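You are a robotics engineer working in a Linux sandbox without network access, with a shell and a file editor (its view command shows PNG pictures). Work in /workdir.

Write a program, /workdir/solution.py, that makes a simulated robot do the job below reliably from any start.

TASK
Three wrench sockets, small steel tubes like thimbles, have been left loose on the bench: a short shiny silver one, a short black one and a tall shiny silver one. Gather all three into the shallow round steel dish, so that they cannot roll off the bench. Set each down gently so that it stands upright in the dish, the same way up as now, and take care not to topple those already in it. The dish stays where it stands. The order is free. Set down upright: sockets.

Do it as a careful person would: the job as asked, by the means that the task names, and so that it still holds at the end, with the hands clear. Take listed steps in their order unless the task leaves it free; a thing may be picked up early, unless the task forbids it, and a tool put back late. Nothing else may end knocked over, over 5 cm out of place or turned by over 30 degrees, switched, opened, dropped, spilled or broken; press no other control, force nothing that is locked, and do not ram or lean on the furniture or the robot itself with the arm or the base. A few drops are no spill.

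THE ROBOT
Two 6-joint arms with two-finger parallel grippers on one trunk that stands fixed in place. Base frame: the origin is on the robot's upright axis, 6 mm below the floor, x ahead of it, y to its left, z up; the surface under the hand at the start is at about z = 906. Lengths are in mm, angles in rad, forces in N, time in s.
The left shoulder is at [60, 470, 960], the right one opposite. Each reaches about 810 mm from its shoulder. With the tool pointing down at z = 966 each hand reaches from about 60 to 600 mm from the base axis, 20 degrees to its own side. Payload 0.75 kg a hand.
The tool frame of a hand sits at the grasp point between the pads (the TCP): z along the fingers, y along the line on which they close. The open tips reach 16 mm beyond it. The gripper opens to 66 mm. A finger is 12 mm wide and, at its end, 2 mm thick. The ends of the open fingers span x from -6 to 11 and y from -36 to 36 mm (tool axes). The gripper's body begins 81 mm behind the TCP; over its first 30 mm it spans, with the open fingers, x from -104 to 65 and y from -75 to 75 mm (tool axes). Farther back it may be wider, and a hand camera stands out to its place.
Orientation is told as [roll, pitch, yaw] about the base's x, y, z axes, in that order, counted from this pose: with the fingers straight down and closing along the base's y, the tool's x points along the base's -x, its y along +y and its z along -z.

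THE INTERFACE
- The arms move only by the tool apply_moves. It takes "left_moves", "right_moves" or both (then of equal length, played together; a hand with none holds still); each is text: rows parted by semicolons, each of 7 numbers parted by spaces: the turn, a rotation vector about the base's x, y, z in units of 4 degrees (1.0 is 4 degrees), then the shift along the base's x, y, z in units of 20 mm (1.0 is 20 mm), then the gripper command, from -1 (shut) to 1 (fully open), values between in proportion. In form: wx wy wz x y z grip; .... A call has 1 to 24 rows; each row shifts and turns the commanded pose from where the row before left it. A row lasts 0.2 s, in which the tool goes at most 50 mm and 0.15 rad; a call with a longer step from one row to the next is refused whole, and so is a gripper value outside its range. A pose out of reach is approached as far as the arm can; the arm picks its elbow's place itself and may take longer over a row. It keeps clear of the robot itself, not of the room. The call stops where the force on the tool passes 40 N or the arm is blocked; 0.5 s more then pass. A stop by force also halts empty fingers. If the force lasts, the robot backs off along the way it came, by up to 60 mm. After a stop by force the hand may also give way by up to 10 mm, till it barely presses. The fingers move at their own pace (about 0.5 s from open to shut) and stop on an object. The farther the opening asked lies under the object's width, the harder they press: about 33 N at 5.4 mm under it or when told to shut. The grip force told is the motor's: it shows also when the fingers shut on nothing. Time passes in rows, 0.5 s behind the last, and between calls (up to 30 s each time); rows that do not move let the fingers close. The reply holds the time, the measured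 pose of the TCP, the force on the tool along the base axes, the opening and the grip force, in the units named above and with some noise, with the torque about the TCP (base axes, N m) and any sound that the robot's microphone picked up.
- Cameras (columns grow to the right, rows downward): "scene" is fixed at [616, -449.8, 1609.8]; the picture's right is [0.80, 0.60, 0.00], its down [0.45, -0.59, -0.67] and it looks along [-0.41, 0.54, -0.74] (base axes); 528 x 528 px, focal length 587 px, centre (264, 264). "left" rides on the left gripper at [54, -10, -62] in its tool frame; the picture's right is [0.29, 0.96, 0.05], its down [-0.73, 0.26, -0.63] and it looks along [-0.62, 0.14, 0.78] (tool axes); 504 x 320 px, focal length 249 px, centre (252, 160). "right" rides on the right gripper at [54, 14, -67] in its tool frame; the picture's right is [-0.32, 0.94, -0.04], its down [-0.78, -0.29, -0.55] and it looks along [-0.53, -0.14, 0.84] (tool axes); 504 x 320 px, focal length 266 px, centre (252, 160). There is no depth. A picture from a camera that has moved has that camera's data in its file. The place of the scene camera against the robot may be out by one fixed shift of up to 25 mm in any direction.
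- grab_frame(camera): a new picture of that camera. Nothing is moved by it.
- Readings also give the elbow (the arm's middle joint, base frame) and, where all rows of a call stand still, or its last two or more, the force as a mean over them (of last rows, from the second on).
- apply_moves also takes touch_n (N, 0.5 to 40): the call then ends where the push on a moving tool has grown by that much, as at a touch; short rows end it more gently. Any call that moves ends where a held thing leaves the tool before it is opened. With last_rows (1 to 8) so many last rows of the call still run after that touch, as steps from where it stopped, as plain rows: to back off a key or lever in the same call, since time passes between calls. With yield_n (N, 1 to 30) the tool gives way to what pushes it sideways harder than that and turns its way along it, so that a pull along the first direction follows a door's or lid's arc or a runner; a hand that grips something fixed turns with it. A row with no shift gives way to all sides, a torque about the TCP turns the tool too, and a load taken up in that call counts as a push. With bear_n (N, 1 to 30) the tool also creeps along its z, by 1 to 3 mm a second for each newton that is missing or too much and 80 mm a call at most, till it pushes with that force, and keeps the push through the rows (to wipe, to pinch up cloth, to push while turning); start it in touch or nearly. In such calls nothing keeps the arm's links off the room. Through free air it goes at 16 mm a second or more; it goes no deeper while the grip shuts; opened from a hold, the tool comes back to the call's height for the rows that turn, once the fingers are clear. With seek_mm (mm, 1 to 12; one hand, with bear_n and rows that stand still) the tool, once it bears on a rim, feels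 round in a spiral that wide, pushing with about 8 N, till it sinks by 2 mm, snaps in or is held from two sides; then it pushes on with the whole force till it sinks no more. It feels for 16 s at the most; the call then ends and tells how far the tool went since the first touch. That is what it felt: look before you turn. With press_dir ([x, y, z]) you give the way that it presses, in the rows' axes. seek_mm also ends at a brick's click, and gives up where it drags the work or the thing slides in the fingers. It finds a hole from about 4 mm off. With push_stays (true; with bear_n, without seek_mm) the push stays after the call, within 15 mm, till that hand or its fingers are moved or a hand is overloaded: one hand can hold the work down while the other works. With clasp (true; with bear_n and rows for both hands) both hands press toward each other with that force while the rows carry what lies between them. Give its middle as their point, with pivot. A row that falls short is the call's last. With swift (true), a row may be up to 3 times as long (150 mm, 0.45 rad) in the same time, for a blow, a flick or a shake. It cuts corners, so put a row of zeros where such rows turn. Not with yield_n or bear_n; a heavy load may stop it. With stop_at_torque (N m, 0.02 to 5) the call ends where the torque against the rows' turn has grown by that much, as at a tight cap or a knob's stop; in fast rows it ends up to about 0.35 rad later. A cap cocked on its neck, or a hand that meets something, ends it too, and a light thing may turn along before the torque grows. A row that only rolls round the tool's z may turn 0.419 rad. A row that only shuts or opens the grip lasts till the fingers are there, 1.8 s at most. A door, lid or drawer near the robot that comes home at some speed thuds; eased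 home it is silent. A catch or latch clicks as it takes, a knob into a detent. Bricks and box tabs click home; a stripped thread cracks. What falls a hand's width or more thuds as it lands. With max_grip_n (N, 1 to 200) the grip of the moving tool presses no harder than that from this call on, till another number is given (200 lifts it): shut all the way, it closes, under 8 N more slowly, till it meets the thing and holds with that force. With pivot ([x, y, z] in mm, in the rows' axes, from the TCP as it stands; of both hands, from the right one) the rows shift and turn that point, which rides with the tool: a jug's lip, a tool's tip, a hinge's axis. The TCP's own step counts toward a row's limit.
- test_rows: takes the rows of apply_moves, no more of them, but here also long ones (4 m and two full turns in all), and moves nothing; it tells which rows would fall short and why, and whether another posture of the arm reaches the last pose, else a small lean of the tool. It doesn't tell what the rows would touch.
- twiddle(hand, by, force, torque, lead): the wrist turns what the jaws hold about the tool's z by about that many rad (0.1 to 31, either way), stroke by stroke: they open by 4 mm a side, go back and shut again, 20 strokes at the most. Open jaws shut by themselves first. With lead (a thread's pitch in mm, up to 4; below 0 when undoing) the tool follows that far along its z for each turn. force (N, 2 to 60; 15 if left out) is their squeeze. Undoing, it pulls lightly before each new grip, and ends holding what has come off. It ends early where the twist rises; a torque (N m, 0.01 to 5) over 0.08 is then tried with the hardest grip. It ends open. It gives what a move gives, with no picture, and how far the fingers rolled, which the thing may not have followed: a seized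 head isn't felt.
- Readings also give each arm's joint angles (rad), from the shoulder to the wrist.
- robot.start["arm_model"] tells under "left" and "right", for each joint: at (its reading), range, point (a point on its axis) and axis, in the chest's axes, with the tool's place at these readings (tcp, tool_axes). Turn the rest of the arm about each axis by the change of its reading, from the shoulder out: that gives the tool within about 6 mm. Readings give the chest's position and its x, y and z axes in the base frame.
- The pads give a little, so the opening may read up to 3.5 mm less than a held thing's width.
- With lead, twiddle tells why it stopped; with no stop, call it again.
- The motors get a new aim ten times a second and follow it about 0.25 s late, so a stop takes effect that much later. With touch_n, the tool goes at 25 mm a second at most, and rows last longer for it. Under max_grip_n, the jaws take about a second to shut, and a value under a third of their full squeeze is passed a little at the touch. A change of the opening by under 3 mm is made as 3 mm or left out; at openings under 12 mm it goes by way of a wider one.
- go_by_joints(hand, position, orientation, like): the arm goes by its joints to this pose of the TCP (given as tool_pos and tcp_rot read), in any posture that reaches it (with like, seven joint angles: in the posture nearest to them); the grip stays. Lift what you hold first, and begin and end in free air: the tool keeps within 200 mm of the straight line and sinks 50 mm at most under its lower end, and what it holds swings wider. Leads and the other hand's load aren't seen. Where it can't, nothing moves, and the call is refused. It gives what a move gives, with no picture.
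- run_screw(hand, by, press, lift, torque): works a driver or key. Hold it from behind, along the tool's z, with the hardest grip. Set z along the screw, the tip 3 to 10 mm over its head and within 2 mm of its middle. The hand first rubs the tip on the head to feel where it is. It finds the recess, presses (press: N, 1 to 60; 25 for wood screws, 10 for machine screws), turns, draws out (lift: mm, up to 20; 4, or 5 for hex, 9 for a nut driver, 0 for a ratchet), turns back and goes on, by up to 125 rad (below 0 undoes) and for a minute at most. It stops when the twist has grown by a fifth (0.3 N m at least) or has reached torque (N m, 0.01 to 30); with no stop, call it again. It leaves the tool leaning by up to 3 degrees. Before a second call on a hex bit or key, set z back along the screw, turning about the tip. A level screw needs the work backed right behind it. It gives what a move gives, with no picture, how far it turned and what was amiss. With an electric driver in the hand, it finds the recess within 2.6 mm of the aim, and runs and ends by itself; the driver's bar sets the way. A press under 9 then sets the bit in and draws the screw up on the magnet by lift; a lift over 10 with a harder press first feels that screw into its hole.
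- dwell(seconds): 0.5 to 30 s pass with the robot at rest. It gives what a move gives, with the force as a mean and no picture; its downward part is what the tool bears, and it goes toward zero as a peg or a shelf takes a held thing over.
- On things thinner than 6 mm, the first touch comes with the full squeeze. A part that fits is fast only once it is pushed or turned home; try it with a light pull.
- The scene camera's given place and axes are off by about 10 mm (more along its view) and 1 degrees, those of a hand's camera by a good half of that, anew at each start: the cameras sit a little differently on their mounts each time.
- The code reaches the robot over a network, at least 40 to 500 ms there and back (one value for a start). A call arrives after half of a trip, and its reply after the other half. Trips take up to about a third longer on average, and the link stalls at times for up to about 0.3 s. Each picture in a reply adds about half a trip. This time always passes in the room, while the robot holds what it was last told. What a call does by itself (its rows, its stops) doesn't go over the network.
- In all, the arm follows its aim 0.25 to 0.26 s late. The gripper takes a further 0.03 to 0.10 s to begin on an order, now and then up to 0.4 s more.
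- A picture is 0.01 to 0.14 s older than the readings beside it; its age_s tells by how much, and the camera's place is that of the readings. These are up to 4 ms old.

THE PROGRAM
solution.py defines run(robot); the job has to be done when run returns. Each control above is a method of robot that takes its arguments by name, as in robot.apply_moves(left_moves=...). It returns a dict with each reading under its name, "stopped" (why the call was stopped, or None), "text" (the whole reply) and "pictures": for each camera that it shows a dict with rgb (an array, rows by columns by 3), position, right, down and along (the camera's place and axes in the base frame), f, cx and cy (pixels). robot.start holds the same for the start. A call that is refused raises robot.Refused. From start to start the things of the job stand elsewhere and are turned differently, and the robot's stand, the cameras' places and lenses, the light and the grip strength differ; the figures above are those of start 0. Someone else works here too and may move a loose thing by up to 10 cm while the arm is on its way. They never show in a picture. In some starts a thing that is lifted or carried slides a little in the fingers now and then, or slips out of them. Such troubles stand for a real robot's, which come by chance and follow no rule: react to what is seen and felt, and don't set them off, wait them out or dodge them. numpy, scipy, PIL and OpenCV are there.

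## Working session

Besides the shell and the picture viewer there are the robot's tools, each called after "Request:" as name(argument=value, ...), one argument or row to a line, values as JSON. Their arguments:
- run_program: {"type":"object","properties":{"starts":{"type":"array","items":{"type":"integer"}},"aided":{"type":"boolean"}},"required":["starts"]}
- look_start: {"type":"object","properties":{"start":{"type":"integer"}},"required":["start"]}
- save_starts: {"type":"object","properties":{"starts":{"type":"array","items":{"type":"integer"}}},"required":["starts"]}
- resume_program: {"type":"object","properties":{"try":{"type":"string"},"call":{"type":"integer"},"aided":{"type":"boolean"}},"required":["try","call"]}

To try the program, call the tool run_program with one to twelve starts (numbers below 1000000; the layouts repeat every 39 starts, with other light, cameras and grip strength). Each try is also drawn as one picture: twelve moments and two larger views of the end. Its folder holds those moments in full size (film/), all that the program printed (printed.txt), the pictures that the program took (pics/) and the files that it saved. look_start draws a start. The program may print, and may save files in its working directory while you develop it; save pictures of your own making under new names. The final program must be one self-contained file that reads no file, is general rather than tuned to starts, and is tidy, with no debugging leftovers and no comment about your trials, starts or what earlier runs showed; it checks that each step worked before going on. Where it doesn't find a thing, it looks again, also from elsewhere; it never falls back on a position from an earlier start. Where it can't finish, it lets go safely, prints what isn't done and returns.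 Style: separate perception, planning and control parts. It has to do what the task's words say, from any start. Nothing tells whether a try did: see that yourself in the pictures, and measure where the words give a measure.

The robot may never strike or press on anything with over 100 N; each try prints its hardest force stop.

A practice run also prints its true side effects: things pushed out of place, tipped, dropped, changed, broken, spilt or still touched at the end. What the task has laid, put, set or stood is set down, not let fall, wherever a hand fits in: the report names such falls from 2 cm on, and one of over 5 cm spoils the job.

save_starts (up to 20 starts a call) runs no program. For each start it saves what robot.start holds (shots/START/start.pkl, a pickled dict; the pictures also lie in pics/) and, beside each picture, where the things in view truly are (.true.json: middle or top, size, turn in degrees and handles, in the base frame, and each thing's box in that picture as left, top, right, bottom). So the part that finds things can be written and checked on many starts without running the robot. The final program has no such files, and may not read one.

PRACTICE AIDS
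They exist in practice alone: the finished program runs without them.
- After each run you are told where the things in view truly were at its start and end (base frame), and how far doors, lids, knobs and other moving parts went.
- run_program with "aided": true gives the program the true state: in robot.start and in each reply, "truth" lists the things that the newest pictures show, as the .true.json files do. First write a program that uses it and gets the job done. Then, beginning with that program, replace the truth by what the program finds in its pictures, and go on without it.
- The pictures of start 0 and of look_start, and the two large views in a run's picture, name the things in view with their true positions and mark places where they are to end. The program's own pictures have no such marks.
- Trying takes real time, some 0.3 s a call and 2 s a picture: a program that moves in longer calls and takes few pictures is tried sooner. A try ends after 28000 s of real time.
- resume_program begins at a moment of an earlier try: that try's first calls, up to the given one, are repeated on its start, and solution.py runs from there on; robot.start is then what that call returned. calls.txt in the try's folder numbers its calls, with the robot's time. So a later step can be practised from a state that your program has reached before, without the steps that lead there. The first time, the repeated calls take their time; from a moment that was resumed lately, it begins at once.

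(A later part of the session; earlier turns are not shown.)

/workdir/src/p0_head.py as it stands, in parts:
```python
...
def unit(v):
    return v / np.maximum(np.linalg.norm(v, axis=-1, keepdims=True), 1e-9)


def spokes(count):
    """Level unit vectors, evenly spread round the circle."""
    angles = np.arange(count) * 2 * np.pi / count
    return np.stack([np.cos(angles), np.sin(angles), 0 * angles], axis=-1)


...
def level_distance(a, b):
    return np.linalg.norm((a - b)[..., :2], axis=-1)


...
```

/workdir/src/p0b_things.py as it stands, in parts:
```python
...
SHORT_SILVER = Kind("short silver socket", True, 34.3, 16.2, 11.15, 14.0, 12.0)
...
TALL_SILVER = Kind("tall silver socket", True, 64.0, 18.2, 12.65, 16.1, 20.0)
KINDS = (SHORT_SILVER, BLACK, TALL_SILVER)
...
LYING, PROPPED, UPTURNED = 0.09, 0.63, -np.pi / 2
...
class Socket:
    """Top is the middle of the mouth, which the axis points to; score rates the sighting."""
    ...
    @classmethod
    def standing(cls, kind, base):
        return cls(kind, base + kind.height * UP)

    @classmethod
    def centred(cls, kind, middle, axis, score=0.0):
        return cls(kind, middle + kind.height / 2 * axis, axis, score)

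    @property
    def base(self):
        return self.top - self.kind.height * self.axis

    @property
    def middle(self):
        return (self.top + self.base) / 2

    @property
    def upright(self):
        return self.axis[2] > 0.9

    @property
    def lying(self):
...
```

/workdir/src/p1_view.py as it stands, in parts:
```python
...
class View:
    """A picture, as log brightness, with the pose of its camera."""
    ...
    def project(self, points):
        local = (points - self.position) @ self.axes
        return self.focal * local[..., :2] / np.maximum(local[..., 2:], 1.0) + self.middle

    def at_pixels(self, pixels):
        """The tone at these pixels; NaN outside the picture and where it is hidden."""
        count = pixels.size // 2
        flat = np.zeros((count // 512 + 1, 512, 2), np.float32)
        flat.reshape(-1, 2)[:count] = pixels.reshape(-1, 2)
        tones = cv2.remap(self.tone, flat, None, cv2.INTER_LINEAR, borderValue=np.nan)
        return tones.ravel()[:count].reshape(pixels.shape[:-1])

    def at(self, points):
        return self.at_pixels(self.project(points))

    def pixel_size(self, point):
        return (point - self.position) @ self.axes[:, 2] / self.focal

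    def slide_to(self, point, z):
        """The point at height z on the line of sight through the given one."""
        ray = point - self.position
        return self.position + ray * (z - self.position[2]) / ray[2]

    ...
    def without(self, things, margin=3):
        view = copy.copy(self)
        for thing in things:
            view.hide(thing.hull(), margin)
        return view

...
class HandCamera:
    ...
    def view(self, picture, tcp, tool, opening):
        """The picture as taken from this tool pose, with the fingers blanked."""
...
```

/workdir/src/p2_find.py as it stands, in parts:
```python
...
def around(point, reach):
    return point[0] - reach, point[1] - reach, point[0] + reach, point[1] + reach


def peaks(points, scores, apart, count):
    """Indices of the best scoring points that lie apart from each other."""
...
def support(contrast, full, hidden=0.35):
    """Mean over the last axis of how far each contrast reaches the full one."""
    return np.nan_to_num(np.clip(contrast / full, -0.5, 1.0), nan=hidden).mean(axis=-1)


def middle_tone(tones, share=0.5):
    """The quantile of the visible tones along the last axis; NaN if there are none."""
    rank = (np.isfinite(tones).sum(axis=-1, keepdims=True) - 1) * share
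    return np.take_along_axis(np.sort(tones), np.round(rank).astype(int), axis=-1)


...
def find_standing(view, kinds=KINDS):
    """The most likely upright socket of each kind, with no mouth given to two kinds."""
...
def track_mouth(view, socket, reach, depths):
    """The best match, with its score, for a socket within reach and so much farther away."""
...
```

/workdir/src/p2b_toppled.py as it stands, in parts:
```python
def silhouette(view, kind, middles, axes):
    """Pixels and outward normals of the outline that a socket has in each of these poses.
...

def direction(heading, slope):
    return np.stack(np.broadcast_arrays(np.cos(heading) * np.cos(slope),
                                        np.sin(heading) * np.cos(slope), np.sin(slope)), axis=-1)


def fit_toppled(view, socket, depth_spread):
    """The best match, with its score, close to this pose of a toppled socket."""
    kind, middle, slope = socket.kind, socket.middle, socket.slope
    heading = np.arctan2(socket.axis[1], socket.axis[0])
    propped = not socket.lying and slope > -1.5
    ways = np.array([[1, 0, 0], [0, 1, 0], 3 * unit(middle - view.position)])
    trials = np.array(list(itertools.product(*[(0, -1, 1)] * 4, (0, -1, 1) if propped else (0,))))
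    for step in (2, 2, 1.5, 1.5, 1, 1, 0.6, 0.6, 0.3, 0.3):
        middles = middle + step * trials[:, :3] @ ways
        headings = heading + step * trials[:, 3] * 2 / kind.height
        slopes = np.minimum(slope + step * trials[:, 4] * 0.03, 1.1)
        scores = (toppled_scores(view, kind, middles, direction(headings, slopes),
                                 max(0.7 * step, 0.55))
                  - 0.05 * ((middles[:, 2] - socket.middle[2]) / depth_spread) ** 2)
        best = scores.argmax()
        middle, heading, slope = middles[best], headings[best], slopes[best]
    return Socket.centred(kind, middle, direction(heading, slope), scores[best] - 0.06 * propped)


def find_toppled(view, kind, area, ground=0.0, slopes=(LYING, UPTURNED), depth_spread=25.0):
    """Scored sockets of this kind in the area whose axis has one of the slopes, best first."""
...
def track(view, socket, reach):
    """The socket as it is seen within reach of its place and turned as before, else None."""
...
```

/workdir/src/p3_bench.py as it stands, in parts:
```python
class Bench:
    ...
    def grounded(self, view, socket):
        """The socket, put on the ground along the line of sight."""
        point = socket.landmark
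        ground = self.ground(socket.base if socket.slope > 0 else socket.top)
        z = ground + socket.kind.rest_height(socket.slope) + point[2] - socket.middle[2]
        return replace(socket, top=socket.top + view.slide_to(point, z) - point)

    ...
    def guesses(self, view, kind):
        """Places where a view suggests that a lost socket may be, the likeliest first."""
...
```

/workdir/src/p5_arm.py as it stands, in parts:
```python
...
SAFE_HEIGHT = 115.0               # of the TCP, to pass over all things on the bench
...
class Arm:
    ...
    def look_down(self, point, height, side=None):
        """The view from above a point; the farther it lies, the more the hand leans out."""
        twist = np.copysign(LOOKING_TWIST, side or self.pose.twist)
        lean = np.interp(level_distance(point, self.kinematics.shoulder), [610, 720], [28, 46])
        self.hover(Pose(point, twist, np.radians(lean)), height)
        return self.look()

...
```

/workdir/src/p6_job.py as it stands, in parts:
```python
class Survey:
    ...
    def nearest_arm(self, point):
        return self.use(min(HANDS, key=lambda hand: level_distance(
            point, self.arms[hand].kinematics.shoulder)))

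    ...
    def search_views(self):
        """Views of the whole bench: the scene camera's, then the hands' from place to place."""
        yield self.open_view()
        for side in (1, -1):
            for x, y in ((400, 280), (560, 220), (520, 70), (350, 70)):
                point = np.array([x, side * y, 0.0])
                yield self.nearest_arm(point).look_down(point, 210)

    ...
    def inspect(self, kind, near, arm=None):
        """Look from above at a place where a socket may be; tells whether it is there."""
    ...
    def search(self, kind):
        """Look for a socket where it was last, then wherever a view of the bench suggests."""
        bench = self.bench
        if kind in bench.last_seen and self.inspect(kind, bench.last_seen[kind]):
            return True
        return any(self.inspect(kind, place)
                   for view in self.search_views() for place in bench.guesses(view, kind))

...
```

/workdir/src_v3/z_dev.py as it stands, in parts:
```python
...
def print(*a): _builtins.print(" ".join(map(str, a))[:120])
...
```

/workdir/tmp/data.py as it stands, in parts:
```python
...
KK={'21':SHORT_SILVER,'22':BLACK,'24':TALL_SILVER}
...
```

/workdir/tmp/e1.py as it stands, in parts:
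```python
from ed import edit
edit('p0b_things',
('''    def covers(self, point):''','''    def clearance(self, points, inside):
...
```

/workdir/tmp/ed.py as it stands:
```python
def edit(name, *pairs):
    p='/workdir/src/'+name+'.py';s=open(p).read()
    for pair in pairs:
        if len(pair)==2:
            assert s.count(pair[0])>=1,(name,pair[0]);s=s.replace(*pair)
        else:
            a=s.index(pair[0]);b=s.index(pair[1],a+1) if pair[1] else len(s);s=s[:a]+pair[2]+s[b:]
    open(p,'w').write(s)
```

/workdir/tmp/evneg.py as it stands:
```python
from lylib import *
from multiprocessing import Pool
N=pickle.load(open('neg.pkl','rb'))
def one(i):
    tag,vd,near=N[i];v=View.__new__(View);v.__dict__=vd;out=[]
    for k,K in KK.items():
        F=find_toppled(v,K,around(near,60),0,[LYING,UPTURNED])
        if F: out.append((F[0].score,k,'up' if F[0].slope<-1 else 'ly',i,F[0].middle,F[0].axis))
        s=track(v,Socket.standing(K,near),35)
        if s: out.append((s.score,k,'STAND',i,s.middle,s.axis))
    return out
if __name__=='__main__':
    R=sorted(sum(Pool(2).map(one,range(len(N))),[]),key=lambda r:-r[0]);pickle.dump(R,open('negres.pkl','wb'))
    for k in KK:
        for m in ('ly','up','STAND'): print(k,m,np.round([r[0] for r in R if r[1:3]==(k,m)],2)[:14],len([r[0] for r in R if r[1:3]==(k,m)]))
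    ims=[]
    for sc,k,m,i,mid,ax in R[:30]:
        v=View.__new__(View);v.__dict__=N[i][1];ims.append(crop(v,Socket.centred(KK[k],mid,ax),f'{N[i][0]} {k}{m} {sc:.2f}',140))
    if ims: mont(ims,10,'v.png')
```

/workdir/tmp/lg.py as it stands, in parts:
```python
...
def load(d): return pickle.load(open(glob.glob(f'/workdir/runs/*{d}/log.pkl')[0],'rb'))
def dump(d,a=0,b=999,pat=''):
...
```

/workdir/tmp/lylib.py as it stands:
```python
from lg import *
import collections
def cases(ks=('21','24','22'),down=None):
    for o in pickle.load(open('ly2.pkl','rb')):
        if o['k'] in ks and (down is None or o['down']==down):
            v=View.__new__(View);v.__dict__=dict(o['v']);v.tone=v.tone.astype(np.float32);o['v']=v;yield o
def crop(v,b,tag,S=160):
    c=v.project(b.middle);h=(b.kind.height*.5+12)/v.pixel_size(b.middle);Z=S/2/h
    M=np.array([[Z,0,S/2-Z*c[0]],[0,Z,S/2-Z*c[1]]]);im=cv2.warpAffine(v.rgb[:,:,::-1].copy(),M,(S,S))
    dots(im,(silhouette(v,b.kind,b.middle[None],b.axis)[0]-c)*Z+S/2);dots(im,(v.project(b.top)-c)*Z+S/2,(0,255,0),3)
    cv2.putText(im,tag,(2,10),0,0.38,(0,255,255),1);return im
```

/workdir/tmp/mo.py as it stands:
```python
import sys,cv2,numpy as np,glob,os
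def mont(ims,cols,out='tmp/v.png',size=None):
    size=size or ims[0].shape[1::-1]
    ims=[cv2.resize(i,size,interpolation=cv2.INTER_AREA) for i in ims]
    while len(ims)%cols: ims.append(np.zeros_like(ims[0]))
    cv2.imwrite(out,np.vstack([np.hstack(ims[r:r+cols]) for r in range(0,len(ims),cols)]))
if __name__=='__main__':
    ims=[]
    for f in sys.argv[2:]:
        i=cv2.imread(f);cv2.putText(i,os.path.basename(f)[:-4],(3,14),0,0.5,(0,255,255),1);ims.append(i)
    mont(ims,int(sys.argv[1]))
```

View /workdir/tmp/v.png

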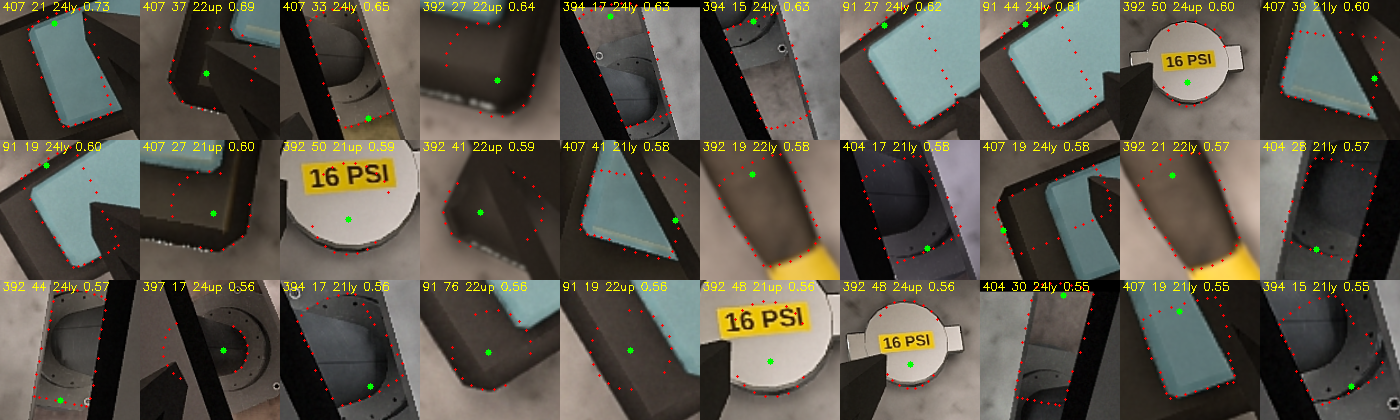

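```bash
cd /workdir/tmp && cat > mkpos.py <<'EOF'
from lylib import *
from multiprocessing import Pool
C=list(cases(down=True))
N=pickle.load(open('neg.pkl','rb'))
def small(v,s):
    c=np.round(v.project(s.middle)).astype(int);x0,y0=np.maximum(c-90,0);d=dict(v.__dict__)
    d['tone']=v.tone[y0:y0+180,x0:x0+180].copy();d['rgb']=v.rgb[y0:y0+180,x0:x0+180].copy();d['middle']=v.middle-[x0,y0];return d
def one(i):
    o=C[i];sl=UPTURNED if o['tilt']>150 else LYING if o['tilt']>74 else PROPPED
    F=find_toppled(o['v'],KK[o['k']],around(o['ctr'],36),o['g'],[sl])
    F=[s for s in F if level_distance(o['v'].slide_to(s.middle,o['ctr'][2]),o['ctr'])<28]
    return [(1,o['tag'],o['k'],small(o['v'],s),s.middle,s.axis,s.score) for s in F[:1]] or [(2,o['tag'])]
def neg(i):
    tag,vd,near=N[i];v=View.__new__(View);v.__dict__=vd;out=[]
    for k,K in KK.items():
        for sl in (LYING,UPTURNED):
            F=find_toppled(v,K,around(near,90),0,[sl])
            if F:
                for j in peaks(np.array([s.middle for s in F]),np.array([s.score for s in F]),12,4): s=F[j];out.append((0,tag,k,small(v,s),s.middle,s.axis,s.score))
    return out
if __name__=='__main__':
    P=Pool(2);R=sum(P.map(one,range(len(C)))+P.map(neg,range(len(N))),[]);print([r[1] for r in R if r[0]==2]);R=[r for r in R if r[0]<2];pickle.dump(R,open('pn.pkl','wb'));print(collections.Counter(r[0] for r in R))
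EOF
time OMP_NUM_THREADS=1 python3 mkpos.py
cat > feat.py <<'EOF'
from lylib import *
def items():
    for y,tag,k,vd,mid,ax,sc in pickle.load(open('pn.pkl','rb')):
        v=View.__new__(View);v.__dict__=vd;yield y,tag,v,Socket.centred(KK[k],mid,ax,sc)
def feats(v,s):
    kind=s.kind;px,nm=silhouette(v,kind,s.middle[None],s.axis);px,nm=px[0],nm[0];c=v.project(s.middle);ps=v.pixel_size(s.middle)
    o=np.argsort(np.arctan2(*(px-c).T));px,nm=px[o],nm[o]
    prof=v.at_pixels(px[:,None]+nm[:,None]*np.array([-2.5,-1.2,0,1.2,2.5])[:,None]*max(1/ps,1))
    far=v.at_pixels(px+nm*7/ps)
    step=np.nan_to_num(np.ptp(prof,axis=1),nan=0.15)
    run=lambda x,n:min(np.roll(x,i)[:n].mean() for i in range(len(x)))
    side=unit(np.cross(s.axis,v.position-s.middle))
    g=s.middle+np.linspace(-.4,.4,9)[:,None,None]*kind.height*s.axis+np.linspace(-12,12,9)[:,None]*side
    t=v.at(g);d=abs(np.diff(t,axis=1))
    return dict(score=s.score,closed=run(np.minimum(step/0.3,1),6),share=np.minimum(step/0.3,1).mean(),streak=support(d.ravel(),0.3,0.35),plain=support(abs(far-middle_tone(far)),0.6,0.3),dark=(middle_tone(far,0.25)-middle_tone(t.ravel(),0.5))[0],hid=np.isnan(prof[:,2]).mean())
if __name__=='__main__':
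    D=collections.defaultdict(list)
    for y,tag,v,s in items(): D[('shiny' if s.kind.shiny else 'black','up' if s.slope<-1.2 else 'ly'),y].append(feats(v,s))
    for g in sorted({k[0] for k in D}):
        print(g,len(D[g,1]),len(D[g,0]))
        for f in D[g,1][0]: print('  ',f.ljust(7),'pos',np.nanpercentile([x[f] for x in D[g,1]],[0,2,10,50,90,98,100]),'neg',np.nanpercentile([x[f] for x in D[g,0]],[0,10,50,90,98,100]))
EOF
python3 feat.py
```

```text
['10_2 54r 22', '13_19 432l 24', '13_19 571l 24', '14_54 233r 21', '14_54 257r 21', '14_54 270r 21', '14_54 283r 21', '14_58 41r 22']
Counter({1: 351, 0: 122})
('black', 'ly') 71 5
   score   pos [0.76 0.8  0.84 0.9  0.94 0.97 0.98] neg [0.5  0.51 0.51 0.58 0.58 0.58]
   closed  pos [0.93 0.95 1.   1.   1.   1.   1.  ] neg [0.11 0.12 0.17 0.38 0.48 0.5 ]
   share   pos [0.99 0.99 1.   1.   1.   1.   1.  ] neg [0.63 0.63 0.8  0.82 0.82 0.82]
   streak  pos [0.35 0.36 0.4  0.48 0.63 0.66 0.7 ] neg [0.2  0.22 0.28 0.37 0.41 0.42]
   plain   pos [0.09 0.09 0.11 0.17 0.27 0.33 0.34] neg [0.29 0.29 0.3  0.44 0.45 0.46]
   dark    pos [0.48 0.5  0.61 0.8  0.97 1.08 1.13] neg [0.04 0.11 0.38 0.46 0.47 0.47]
   hid     pos [0. 0. 0. 0. 0. 0. 0.] neg [0.   0.   0.   0.19 0.29 0.31]
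('black', 'up') 14 15
   score   pos [0.66 0.71 0.86 0.99 0.99 0.99 1.  ] neg [0.5  0.52 0.55 0.62 0.67 0.69]
   closed  pos [0.5  0.51 0.57 1.   1.   1.   1.  ] neg [0.06 0.08 0.26 0.5  0.5  0.5 ]
   share   pos [0.91 0.91 0.91 1.   1.   1.   1.  ] neg [0.67 0.67 0.74 0.77 0.82 0.84]
   streak  pos [0.04 0.04 0.04 0.07 0.13 0.15 0.16] neg [0.05 0.07 0.17 0.31 0.32 0.33]
   plain   pos [0.13 0.13 0.15 0.36 0.4  0.43 0.44] neg [0.18 0.22 0.4  0.5  0.52 0.53]
   dark    pos [-0.11 -0.07  0.06  0.45  0.69  0.72  0.72] neg [-0.24  0.02  0.26  0.83  0.91  0.94]
   hid     pos [0.   0.   0.   0.   0.   0.14 0.19] neg [0.  0.  0.  0.4 0.5 0.5]
('shiny', 'ly') 256 83
   score   pos [0.51 0.55 0.59 0.72 0.84 0.89 0.9 ] neg [0.5  0.5  0.53 0.6  0.64 0.73]
   closed  pos [0.18 0.4  0.59 0.89 1.   1.   1.  ] neg [0.01 0.06 0.29 0.55 0.72 0.75]
   share   pos [0.71 0.79 0.89 0.97 1.   1.   1.  ] neg [0.61 0.65 0.77 0.86 0.91 0.93]
   streak  pos [0.39 0.47 0.54 0.66 0.77 0.8  0.84] neg [0.03 0.07 0.28 0.37 0.46 0.49]
   plain   pos [0.06 0.09 0.13 0.2  0.48 0.6  0.67] neg [0.21 0.34 0.56 0.7  0.77 0.79]
   dark    pos [-0.88 -0.74 -0.58 -0.14  0.3   0.53  0.69] neg [-1.8  -1.49 -0.96  0.36  0.68  0.85]
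   hid     pos [0.   0.   0.   0.   0.   0.31 0.47] neg [0.   0.   0.   0.34 0.45 0.5 ]
('shiny', 'up') 10 19
   score   pos [0.6  0.61 0.62 0.69 0.94 0.94 0.94] neg [0.5  0.5  0.53 0.59 0.6  0.6 ]
   closed  pos [0.5  0.55 0.77 0.88 1.   1.   1.  ] neg [0.05 0.06 0.22 0.68 0.89 1.  ]
   share   pos [0.87 0.89 0.95 0.98 1.   1.   1.  ] neg [0.61 0.65 0.75 0.9  0.97 1.  ]
   streak  pos [0.   0.   0.   0.03 0.42 0.42 0.42] neg [0.05 0.08 0.26 0.38 0.41 0.42]
   plain   pos [0.36 0.37 0.38 0.41 0.46 0.49 0.49] neg [0.24 0.25 0.32 0.72 0.82 0.83]
   dark    pos [-1.5  -1.49 -1.47 -1.02 -0.51 -0.34 -0.3 ] neg [-1.47 -0.75  0.1   0.71  0.9   0.98]
   hid     pos [0.   0.   0.   0.   0.02 0.21 0.25] neg [0.   0.   0.   0.07 0.17 0.19]
real	1m45.297s
user	3m21.026s
sys	0m1.363s
```

```bash
cd /workdir/tmp && python3 - <<'EOF'
from ed import edit
edit('p2b_toppled',("if s.score > 0.5), key","if s.score > 0.42), key"))
EOF
OMP_NUM_THREADS=1 python3 mkpos.py; cat > feat2.py <<'EOF'
from feat import *
D=collections.defaultdict(list)
for y,tag,v,s in items():
    f=feats(v,s);g=('shiny' if s.kind.shiny else 'black','up' if s.slope<-1.2 else 'ly')
    D[g,y].append((f['score']+f['share']+(f['streak']-0.45 if g==('shiny','ly') else 0),tag,v,s))
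ims=[]
for g in sorted({k[0] for k in D}):
    P=sorted(D[g,1],key=lambda r:r[0]);N=sorted(D[g,0],key=lambda r:-r[0])
    print(g,len(P),len(N),'pos',np.array([r[0] for r in P[:10]]),'neg',np.array([r[0] for r in N[:10]]))
    if g[0]=='shiny' or g[1]=='up':
        m=5 if g[1]=='up' else 10
        for sc,tag,v,s in P[:m]+N[:m]: ims.append(crop(v,s,f'{tag} {sc:.2f}',140))
mont(ims,10,'v.png')
EOF
python3 feat2.py
```

```text
['10_2 54r 22', '13_19 432l 24', '14_58 41r 22']
Counter({0: 509, 1: 356})
('black', 'ly') 71 80 pos [1.75 1.79 1.81 1.82 1.82 1.82 1.83 1.84 1.84 1.84] neg [1.4  1.4  1.31 1.3  1.29 1.26 1.24 1.23 1.23 1.21]
('black', 'up') 14 48 pos [1.62 1.75 1.78 1.8  1.81 1.92 1.99 1.99 1.99 1.99] neg [1.44 1.41 1.41 1.36 1.34 1.33 1.31 1.31 1.31 1.3 ]
('shiny', 'ly') 261 298 pos [1.36 1.36 1.42 1.42 1.53 1.55 1.55 1.56 1.57 1.58] neg [1.44 1.41 1.38 1.37 1.37 1.36 1.36 1.34 1.34 1.34]
('shiny', 'up') 10 83 pos [1.56 1.57 1.6  1.62 1.62 1.65 1.92 1.93 1.94 1.94] neg [1.6  1.48 1.48 1.42 1.38 1.36 1.35 1.33 1.33 1.31]
```

View /workdir/tmp/v.png

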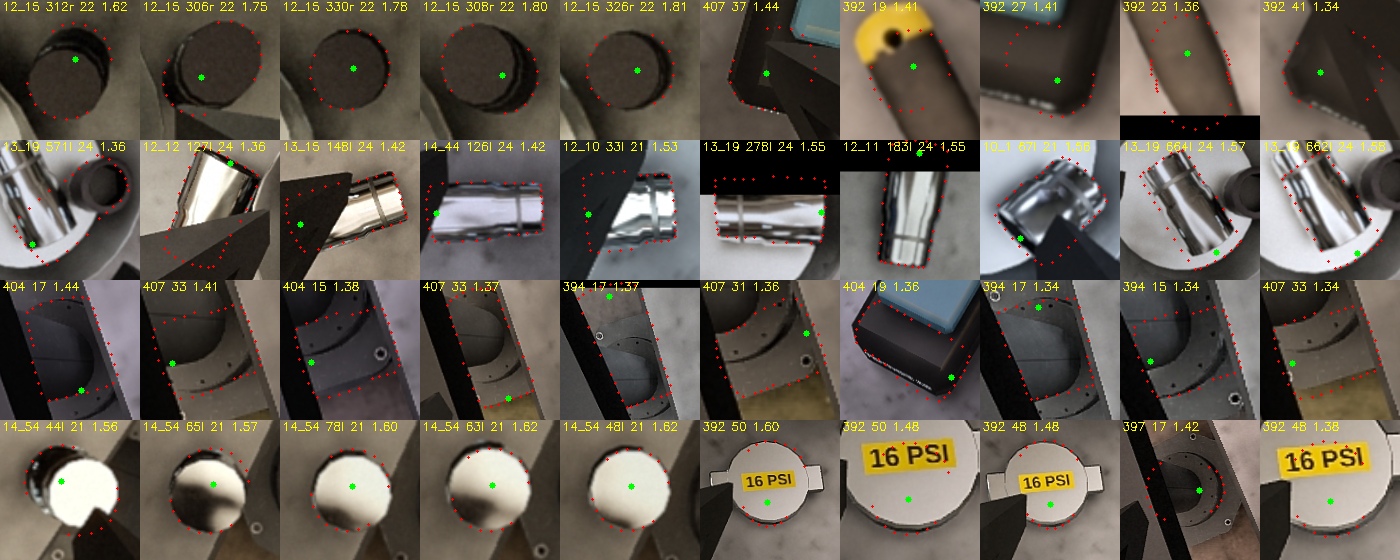

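```bash
cd /workdir/tmp && python3 - <<'EOF'
from ed import edit
edit('p0b_things',
('''    @property
    def slope(self):''','''    @property
    def upturned(self):
        return self.axis[2] < -0.99

    @property
    def slope(self):'''))
edit('p2b_toppled',
('''def direction(heading, slope):''','''def credit(view, socket):
    """What to add to a match's score for an edge all round and for a shiny flank's streaks."""
    pixels, normals = silhouette(view, socket.kind, socket.middle[None], socket.axis)
    offsets = np.linspace(-2.5, 2.5, 5)[:, None, None] / min(view.pixel_size(socket.middle), 1)
    closed = support(np.ptp(view.at_pixels(pixels + offsets * normals), axis=0), 0.3, 0.5) - 1
    if socket.upturned or not socket.kind.shiny:
        return closed
    side = unit(np.cross(socket.axis, view.position - socket.middle))
    spine = np.linspace(socket.base, socket.top, 11)[1:-1]
    flank = view.at(spine + np.linspace(-12, 12, 9)[:, None, None] * side)
    return closed + support(abs(np.diff(flank, axis=0)).ravel(), 0.3) - 0.45


def direction(heading, slope):'''),
('propped = not socket.lying and slope > -1.5','propped = not socket.lying and not socket.upturned'),
('''    return Socket.centred(kind, middle, direction(heading, slope), scores[best] - 0.06 * propped)
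''','''    seen = Socket.centred(kind, middle, direction(heading, slope))
    return replace(seen, score=scores[best] + credit(view, seen) - 0.06 * propped)
'''),
("if s.score > 0.42), key","if s.score > 0.3), key"))
EOF
cat > ev3.py <<'EOF'
from lylib import *
from multiprocessing import Pool
C=list(cases());lab={**pickle.load(open('lab21.pkl','rb')),**pickle.load(open('lab24.pkl','rb'))}
def one(i):
    o=C[i];sl=UPTURNED if o['tilt']>150 else LYING if o['tilt']>74 else PROPPED
    F=find_toppled(o['v'],KK[o['k']],around(o['ctr'],36 if o['down'] else 16),o['g'],[LYING,UPTURNED]+[PROPPED,-PROPPED]*(o['g']>0) if o['down'] else [sl],25 if o['down'] else 10)
    if not F: return o['tag'],o['down'],o['k'],0,'none'
    b=F[0];w='SLOPE' if abs(90-np.degrees(b.slope)-o['tilt'])>15 else 'AXIS' if o['key'] in lab and b.axis@lab[o['key']]<0.9 else ''
    return o['tag'],o['down'],o['k'],b.score,w
if __name__=='__main__':
    R=Pool(2).map(one,range(len(C)))
    for down in (True,False):
        for k in KK: print(down,k,np.percentile([r[3] for r in R if r[1:3]==(down,k)],[0,2,5,10,50,90]))
        print([f'{r[0]} {r[3]:.2f} {r[4]}' for r in R if r[1]==down and (r[4] or r[3]<0.5)])
EOF
time OMP_NUM_THREADS=1 python3 ev3.py
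```

```text
True 21 [0.53 0.57 0.61 0.65 0.93 1.09]
True 22 [0.   0.45 0.76 0.81 0.9  0.97]
True 24 [0.36 0.57 0.62 0.68 0.86 1.07]
['10_2 54r 22 0.00 none', '11_1 34l 21 0.91 AXIS', '11_2 144l 24 0.74 SLOPE', '11_2 160l 24 0.83 SLOPE', '12_11 183l 24 0.57 AXIS', '12_12 127l 24 0.36 ', '13_15 148l 24 0.43 SLOPE', '13_19 150l 24 0.75 SLOPE', '13_19 215l 24 0.87 AXIS', '13_19 230l 24 0.92 SLOPE', '13_19 278l 24 0.57 AXIS', '13_19 432l 24 0.62 SLOPE', '13_19 438l 24 0.79 SLOPE', '13_19 454l 24 0.60 AXIS', '13_19 461l 24 0.73 SLOPE', '13_19 486l 24 0.84 SLOPE', '13_19 560l 24 0.65 AXIS', '13_19 564l 24 0.69 SLOPE', '13_19 566l 24 0.75 SLOPE', '13_19 571l 24 0.63 SLOPE', '13_19 573l 24 0.79 SLOPE', '13_19 664l 24 0.80 SLOPE', '14_44 126l 24 0.42 ', '14_54 277r 21 0.72 AXIS', '14_54 709l 24 0.61 AXIS', '14_58 41r 22 0.00 none']
False 21 [0.59 0.7  0.71 0.76 0.92 1.04]
False 22 [0.62 0.65 0.66 0.8  0.87 0.95]
False 24 [0.   0.44 0.53 0.57 0.88 1.05]
['10_1 55l 21 0.59 AXIS', '10_1 104l 21 0.71 AXIS', '12_12 142l 24 0.54 AXIS', '12_12 199l 24 0.45 ', '13_19 227l 24 0.57 AXIS', '13_19 251l 24 0.48 ', '13_39 114r 21 0.87 AXIS', '14_52 93l 24 0.00 none', '14_52 95l 24 0.30 AXIS']
real	2m16.566s
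user	4m1.286s
sys	0m15.556s
```

```bash
cd /workdir/tmp && cat > ev4.py <<'EOF'
from lylib import *
import data
from multiprocessing import Pool
C=[o for o in cases(('24',),True) if o['g']>0];lab=pickle.load(open('lab24.pkl','rb'));cr=data.credit
def one(i):
    o=C[i];out=[]
    for c in (lambda v,s:0,cr):
        data.credit=c
        b=find_toppled(o['v'],KK[o['k']],around(o['ctr'],36),o['g'],[LYING,UPTURNED,PROPPED,-PROPPED])[0]
        out.append((round(90-np.degrees(b.slope)),round(float(b.score),2),b.middle,b.axis))
    return out
if __name__=='__main__':
    R=Pool(2).map(one,range(len(C)));ims=[];print(len(C),[sum(abs(r[j][0]-o['tilt'])>15 for o,r in zip(C,R)) for j in (0,1)])
    for o,r in zip(C,R):
        if any(abs(x[0]-o['tilt'])>15 for x in r):
            for x in r: ims.append(crop(o['v'],Socket.centred(TALL_SILVER,*x[2:]),f"{o['tag'][:-3]} {x[0]}/{o['tilt']} {x[1]}",140))
    mont(ims,10,'v.png')
EOF
OMP_NUM_THREADS=1 python3 ev4.py
```

```text
64 [4, 13]
```

View /workdir/tmp/v.png

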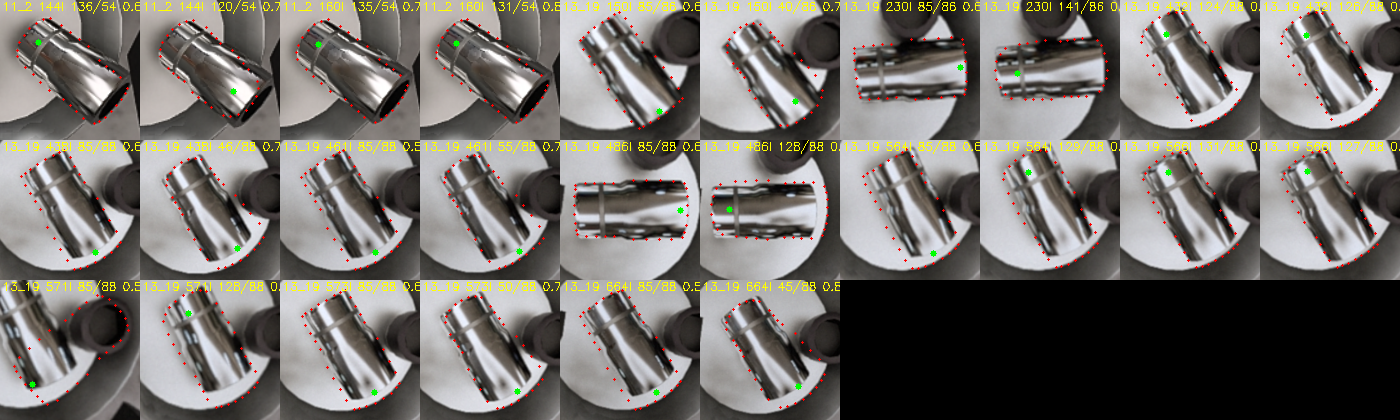

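```bash
cd /workdir/tmp && cat > gr.py <<'EOF'
from feat import *
def groove(v,s,shares):
    side=unit(np.cross(s.axis,v.position-s.middle));front=np.cross(side,s.axis);a=np.linspace(-1,1,15)[:,None]
    arc=s.kind.foot*(np.cos(a)*front+np.sin(a)*side)
    t=[v.at(s.base+(shares*s.kind.height+d)[:,None,None]*s.axis+arc) for d in (-2.2,0,2.2)]
    return support(abs(2*t[1]-t[0]-t[2])-abs(t[0]-t[2]),0.5,0.1)
sh=np.arange(0.1,0.9,0.02)
for K in (SHORT_SILVER,TALL_SILVER):
    A=np.array([groove(v,s,sh) for y,tag,v,s in items() if y and s.kind is K and not s.upturned])
    print(K.name,np.median(A,axis=0));m=A[:,(sh>0.19)&(sh<0.27)].max(1);f=A[:,(sh>0.73)&(sh<0.81)].max(1);print(np.percentile(m,[2,10,50,90]),np.percentile(f,[10,50,90,98]))
A=np.array([groove(v,s,np.arange(.2,.27,.02)).max() for y,tag,v,s in items() if not y and s.kind.shiny and not s.upturned]);print(np.percentile(A,[10,50,90,98,100]))
EOF
python3 gr.py
```

```text
short silver socket [ 0.12  0.04  0.06  0.1  -0.02 -0.1   0.26  0.5   0.33 -0.12 -0.13  0.02  0.08  0.1   0.12  0.08 -0.02 -0.09 -0.09 -0.09 -0.1  -0.1  -0.1  -0.12 -0.13 -0.13 -0.14 -0.14 -0.12 -0.12 -0.13 -0.11 -0.1  -0.09 -0.09 -0.1
 -0.1  -0.12 -0.13 -0.09]
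[0.07 0.32 0.53 0.74] [-0.12 -0.04  0.07  0.14]
tall silver socket [-0.02 -0.03 -0.02 -0.01  0.01 -0.11  0.53  0.09 -0.02  0.01 -0.02 -0.02 -0.03 -0.02 -0.02 -0.05 -0.11 -0.11 -0.08 -0.06 -0.08 -0.08 -0.08 -0.09 -0.08 -0.09 -0.09 -0.09 -0.08 -0.09 -0.09 -0.08 -0.08 -0.08 -0.1  -0.11
 -0.1  -0.09 -0.09 -0.09]
[0.09 0.39 0.58 0.77] [-0.12 -0.03  0.07  0.13]
[-0.1   0.01  0.1   0.2   0.39]
```

```bash
cd /workdir/tmp && python3 - <<'EOF'
from ed import edit
edit('p2b_toppled',('def credit(view, socket):','def direction(heading','''def credit(view, socket):
    """What to add to a match's score for the finer signs of a socket.

    It has an edge all round. A shiny flank also shows streaks of light from end to end and,
    near the foot, a matte groove across them.
    """
    kind = socket.kind
    pixels, normals = silhouette(view, kind, socket.middle[None], socket.axis)
    offsets = np.linspace(-2.5, 2.5, 5)[:, None, None] * max(1 / view.pixel_size(socket.middle), 1)
    closed = support(np.ptp(view.at_pixels(pixels + offsets * normals), axis=0), 0.3, 0.5)
    if socket.upturned or not kind.shiny:
        return closed - 1
    side = unit(np.cross(socket.axis, view.position - socket.middle))
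    angles = np.linspace(-1, 1, 11)[:, None]
    arc = kind.foot * (np.cos(angles) * np.cross(side, socket.axis) + np.sin(angles) * side)

    def flank(heights):
        return view.at(socket.base + heights[:, None, None] * socket.axis + arc)

    streaks = support(abs(np.diff(flank(np.linspace(0.1, 0.9, 9) * kind.height))).ravel(), 0.3)
    below, ring, above = (flank(0.228 * kind.height + np.linspace(-1.8, 1.8, 7) + offset)
                          for offset in (-2.2, 0, 2.2))
    groove = support(abs(2 * ring - below - above) - abs(below - above), 0.5, 0.1).max()
    return closed - 1 + min(streaks - 0.5, 0) + 0.4 * np.clip(groove - 0.1, 0, 0.4)


'''))
EOF
OMP_NUM_THREADS=1 python3 ev3.py; OMP_NUM_THREADS=1 python3 evneg.py
```

```text
True 21 [0.52 0.56 0.58 0.6  0.82 0.98]
True 22 [0.   0.45 0.76 0.81 0.9  0.97]
True 24 [0.33 0.46 0.54 0.6  0.86 0.98]
['10_2 54r 22 0.00 none', '12_12 127l 24 0.33 ', '13_19 432l 24 0.38 SLOPE', '13_19 454l 24 0.48 ', '13_19 476l 24 0.44 ', '13_19 571l 24 0.40 SLOPE', '13_19 634l 24 0.48 ', '13_19 664l 24 0.49 SLOPE', '14_58 41r 22 0.00 none']
False 21 [0.45 0.5  0.62 0.67 0.84 0.97]
False 22 [0.62 0.65 0.66 0.8  0.87 0.95]
False 24 [0.   0.28 0.44 0.54 0.85 0.96]
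['10_1 55l 21 0.45 ', '10_1 104l 21 0.47 ', '13_19 227l 24 0.46 ', '13_19 251l 24 0.37 ', '13_19 466l 24 0.49 ', '13_19 646r 24 0.31 AXIS', '14_52 93l 24 0.00 none', '14_52 95l 24 0.00 none', '14_52 97l 24 0.31 ']
21 ly [0.33] 1
21 up [0.48 0.38 0.36 0.35 0.35 0.33 0.31 0.31] 8
21 STAND [] 0
22 ly [0.4] 1
22 up [0.44 0.41 0.4  0.34 0.33 0.33 0.31 0.31 0.31] 9
22 STAND [] 0
24 ly [0.3] 1
24 up [0.6  0.48 0.42 0.33] 4
24 STAND [] 0
```

```bash
cd /workdir/tmp && cat evup.py | head -20; python3 - <<'EOF'
from ed import edit
edit('p2b_toppled',("credit(view, seen) - 0.06 * propped)","credit(view, seen) - 0.06 * (not seen.lying))"),
("and s.score > 0.42]","and s.score > 0.3]"))
edit('p3_bench',
('''    def waiting(self):''','''    def missing(self):
        return [kind for kind in KINDS if kind not in self.sockets]

    def waiting(self):'''),
('    def guesses(self, view, kind):',None,'''    def guesses(self, view):
        """Places where a view suggests that a missing socket may be, the likeliest first."""
        view = view.without(self.sockets.values(), margin=6)
        leads = {kind: self.last_seen.get(kind, self.dish.base) for kind in self.missing()}
        found = list(find_standing(view, self.missing()).values())
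        for kind, lead in leads.items():
            found += find_toppled(view, kind, around(lead, 260))
        places = np.reshape([self.grounded(view, socket).middle for socket in found], (-1, 3))
        scores = np.array([socket.score - level_distance(place, leads[socket.kind]) / 1500
                           for socket, place in zip(found, places)])
        return places[peaks(places, scores, 40, 3)]

    def identify(self, view, near):
        """The missing socket, in any pose, that a view from above shows near this place."""
        view, ground = view.without(self.sockets.values()), self.ground(near)
        base = np.array([*near[:2], ground])

        def toppled(kind):
            slopes = [LYING, UPTURNED]
            if level_distance(near, self.dish.base) < self.dish.radius + kind.height - kind.radius:
                slopes += [PROPPED, -PROPPED]
            return find_toppled(view, kind, around(near, 50), ground, slopes, 14)

        found = ([seen for kind in self.missing()
                  if (seen := track(view, Socket.standing(kind, base), 35))]
                 or [seen for kind in self.missing() for seen in toppled(kind)])
        return self.grounded(view, max(found, key=lambda seen: seen.score)) if found else None
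'''))
edit('p6_job',
('    def inspect(self, kind, near, arm=None):','    def review_dish','''    def inspect(self, near, arm=None):
        """Look from above at a place; tells whether one of the missing sockets is there."""
        arm = arm or self.nearest_arm(near)
        for height, needed in ((160, 0.3), (SAFE_HEIGHT, 0.45)):
            seen = self.bench.identify(arm.look_down(near, height), near)
            if seen is None or seen.score < needed:
                return False
            if seen.upright and level_distance(seen.middle, near) < 20:
                break
            near = seen.middle
        self.bench.sockets[seen.kind] = seen
        return True

    def leads(self):
        """Where missing sockets were last, then wherever a view of the bench suggests."""
        bench = self.bench
        yield from [bench.last_seen[kind] for kind in bench.missing() if kind in bench.last_seen]
        for view in self.search_views():
            yield from bench.guesses(view)

'''),
('''        for kind in KINDS:
            if kind not in bench.sockets:
                self.search(kind)
''','''        while bench.missing():
            if not any(map(self.inspect, self.leads())):
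                break
'''),
('self.survey.inspect(kind, left.middle, arm)','self.survey.inspect(left.middle, arm)'))
EOF
cat mkup.py
```

```text
from lg import *
D=[x for x in pickle.load(open('up.pkl','rb')) if x[2] in sys.argv[1].split(',')];R=[]
for tag,vd,k,ctr,tilt,h in D:
    v=View.__new__(View);v.__dict__=dict(vd);v.tone=v.tone.astype(np.float32);K=KK[k]
    s=track_mouth(v,Socket(K,np.array([*ctr[:2],K.height+2])),26,range(-16,17,4));R.append((s.score,tilt,tag,v,s))
pos=sorted([r for r in R if r[1]<10],key=lambda r:r[0]);neg=sorted([r for r in R if r[1]>10],key=lambda r:-r[0])
print('pos',len(pos),np.percentile([r[0] for r in pos],[0,1,2,5,10,25,50]),'neg',len(neg),np.percentile([r[0] for r in neg],[100,95,90,75,50]))
ims=[]
for sc,tilt,tag,v,s in pos[:20]+neg[:10]:
    c=v.project(s.top);Z=70/(28/v.pixel_size(s.top));M=np.array([[Z,0,70-Z*c[0]],[0,Z,70-Z*c[1]]])
    im=cv2.warpAffine(np.clip((np.nan_to_num(v.tone)-2.6)*87,0,255).astype(np.uint8),M,(140,140));im=cv2.cvtColor(im,cv2.COLOR_GRAY2BGR)
    dots(im,(v.project(s.top+s.kind.bore*spokes(12))-c)*Z+70);cv2.putText(im,f'{tag} {sc:.2f}',(2,10),0,0.38,(0,255,255),1);ims.append(im)
mont(ims,10,'v.png')
from lg import *
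out=[]
for d in sorted(os.listdir('../runs')):
    if int(d[:3])<8:continue
    L=load(d);st=L[0][3]
    if not st.get('truth'):continue
    T0=tr(st['truth']);bz=T0['24']['centre'][2]-32;cams={}
    for h in HANDS:
        cams[h]=HandCamera(st['pictures'][h],*tool_pose(st,h));cams[h].calibrate(st['pictures'][h],66)
    TT=[tr(x[3].get('truth') or []) for x in L];W={h:66 for h in HANDS};last={}
    for n,(name,stk,kw,r) in enumerate(L):
        for h in HANDS: W[h]=r.get(h+'_gripper_width',W[h])
        if name!='grab_frame' or kw['camera']=='scene' or 'check_load' in stk:continue
        c=kw['camera'];p=r['pictures'][c];v=None
        for k in KK:
            a=next((t[k] for t in TT[n::-1] if k in t),None);b=next((t[k] for t in TT[n:] if k in t),a)
            if not a or a['centre'][2]>bz+KK[k].height/2+8:continue
            sure=np.abs(np.subtract(a['centre'],b['centre']))[:2].max()<4 and abs(a['tilt']-b['tilt'])<5
            if not sure:continue
            ctr=np.array(a['centre'])-bz*UP;tcp,tool=cams[c].read_tool_pose(p)
            if level_distance(tcp,ctr)>60:continue
            key=(k,c,*(ctr//5),round(tcp[2]/20))
            if key in last:continue
            last[key]=1
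            v=v or cams[c].view(p,tcp-bz*UP,tool,W[c])
            if np.isnan(v.at(ctr+KK[k].height/2*UP+17*spokes(12))).sum()>4:continue
            px=v.project(ctr+KK[k].height/2*UP);R=int(55/v.pixel_size(ctr+KK[k].height/2*UP));x0,y0=np.maximum(px.astype(int)-R,0);x1,y1=px.astype(int)+R
            vd=dict(position=v.position,axes=v.axes,focal=v.focal,middle=v.middle-[x0,y0],tone=v.tone[y0:y1,x0:x1].astype(np.float16))
            out.append((f'{d[1:3]}_{d[9:]} {n}',vd,k,ctr,a['tilt'],tcp[2]-bz))
pickle.dump(out,open('up.pkl','wb'));print(len(out),[(k,sum(o[2]==k and o[4]<10 for o in out),sum(o[2]==k and o[4]>10 for o in out)) for k in KK])
```

```bash
cd /workdir/tmp && cat > evx.py <<'EOF'
from lg import *
from multiprocessing import Pool
D=[x for x in pickle.load(open('up.pkl','rb')) if x[5]>105]
D=[x for x in D if x[4]<10][::3]+[x for x in D if x[4]>10][::2]
def one(i):
    tag,vd,k,ctr,tilt,h=D[i]
    v=View.__new__(View);v.__dict__=dict(vd);v.tone=v.tone.astype(np.float32);out={}
    for j,K in KK.items():
        s=track_mouth(v,Socket(K,np.array([*ctr[:2],K.height+2])),26,range(-16,17,4))
        ring=lambda r:v.at(s.top+r*spokes(24))
        out[j]=(s.score,(middle_tone(ring(K.bore+1.4),0.8)-middle_tone(ring(K.radius+8),0.7))[0])
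    return out
if __name__=='__main__':
    R=Pool(2).map(one,range(len(D)))
    for up in (1,0):
      for k in KK:
        for j in KK:
            A=np.array([r[j] for r,x in zip(R,D) if x[2]==k and (x[4]<10)==up]);print('up' if up else 'toppled',k,'as',j,len(A),np.percentile(A[:,0],[0,5,50,95,100]),np.nanpercentile(A[:,1],[0,2,10,50,90,98,100]) if j=='22' and up else '')
EOF
time OMP_NUM_THREADS=1 python3 evx.py
```

```text
up 21 as 21 52 [0.71 0.92 0.97 1.   1.  ] 
up 21 as 22 52 [0.74 0.86 0.96 1.11 1.13] [0.05 0.09 0.15 0.5  0.69 0.75 0.8 ]
up 21 as 24 52 [0.37 0.38 0.51 0.94 0.98] 
up 22 as 21 54 [0.71 0.73 0.83 0.94 0.97] 
up 22 as 22 54 [0.99 1.02 1.11 1.17 1.19] [-1.28 -1.23 -1.16 -0.79 -0.6  -0.48 -0.23]
up 22 as 24 54 [0.59 0.6  0.69 0.81 0.83] 
up 24 as 21 52 [0.47 0.51 0.92 0.97 1.  ] 
up 24 as 22 52 [0.67 0.79 0.97 1.12 1.19] [-0.04  0.1   0.2   0.53  0.68  0.78  0.92]
up 24 as 24 52 [0.73 0.87 0.96 0.99 0.99] 
toppled 21 as 21 22 [0.35 0.35 0.44 0.53 0.55] 
toppled 21 as 22 22 [0.34 0.36 0.41 0.51 0.55] 
toppled 21 as 24 22 [0.29 0.32 0.43 0.57 0.61] 
toppled 22 as 21 34 [0.38 0.39 0.52 0.58 0.62] 
toppled 22 as 22 34 [0.35 0.39 0.49 0.58 0.62] 
toppled 22 as 24 34 [0.5  0.51 0.58 0.71 0.72] 
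toppled 24 as 21 45 [0.31 0.32 0.4  0.73 0.74] 
toppled 24 as 22 45 [0.24 0.26 0.35 1.02 1.06] 
toppled 24 as 24 45 [0.3  0.32 0.42 0.75 0.81] 
real	0m15.417s
user	0m29.293s
sys	0m0.272s
```

```bash
cd /workdir/tmp && sed -i 's/0.7))\[0\])$/0.7))[0],s.base[2]-(ctr[2]-KK[k].height\/2))/; s/if j==.22. and up else ..)/if j=="22" and up else np.percentile(A[A[:,0]>0.7,2],[0,5,50,95,100]) if up and (A[:,0]>0.7).any() else "")/; s/for up in (1,0)/for up in (1,)/' evx.py && OMP_NUM_THREADS=1 python3 evx.py
```

```text
up 21 as 21 52 [0.71 0.92 0.97 1.   1.  ] [-5.91 -1.58  4.37 11.63 13.97]
up 21 as 22 52 [0.74 0.86 0.96 1.11 1.13] [0.05 0.09 0.15 0.5  0.69 0.75 0.8 ]
up 21 as 24 52 [0.37 0.38 0.51 0.94 0.98] [-45.31 -45.26 -43.56 -18.97   6.31]
up 22 as 21 54 [0.71 0.73 0.83 0.94 0.97] [ 7.34  9.61 16.36 23.19 24.61]
up 22 as 22 54 [0.99 1.02 1.11 1.17 1.19] [-1.28 -1.23 -1.16 -0.79 -0.6  -0.48 -0.23]
up 22 as 24 54 [0.59 0.6  0.69 0.81 0.83] [-30.08 -14.66   3.09  22.24  23.53]
up 24 as 21 52 [0.47 0.51 0.92 0.97 1.  ] [41.49 42.17 46.94 51.35 52.06]
up 24 as 22 52 [0.67 0.79 0.97 1.12 1.19] [-0.04  0.1   0.2   0.53  0.68  0.78  0.92]
up 24 as 24 52 [0.73 0.87 0.96 0.99 0.99] [-3.31 -2.45  6.24 12.   14.43]
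```

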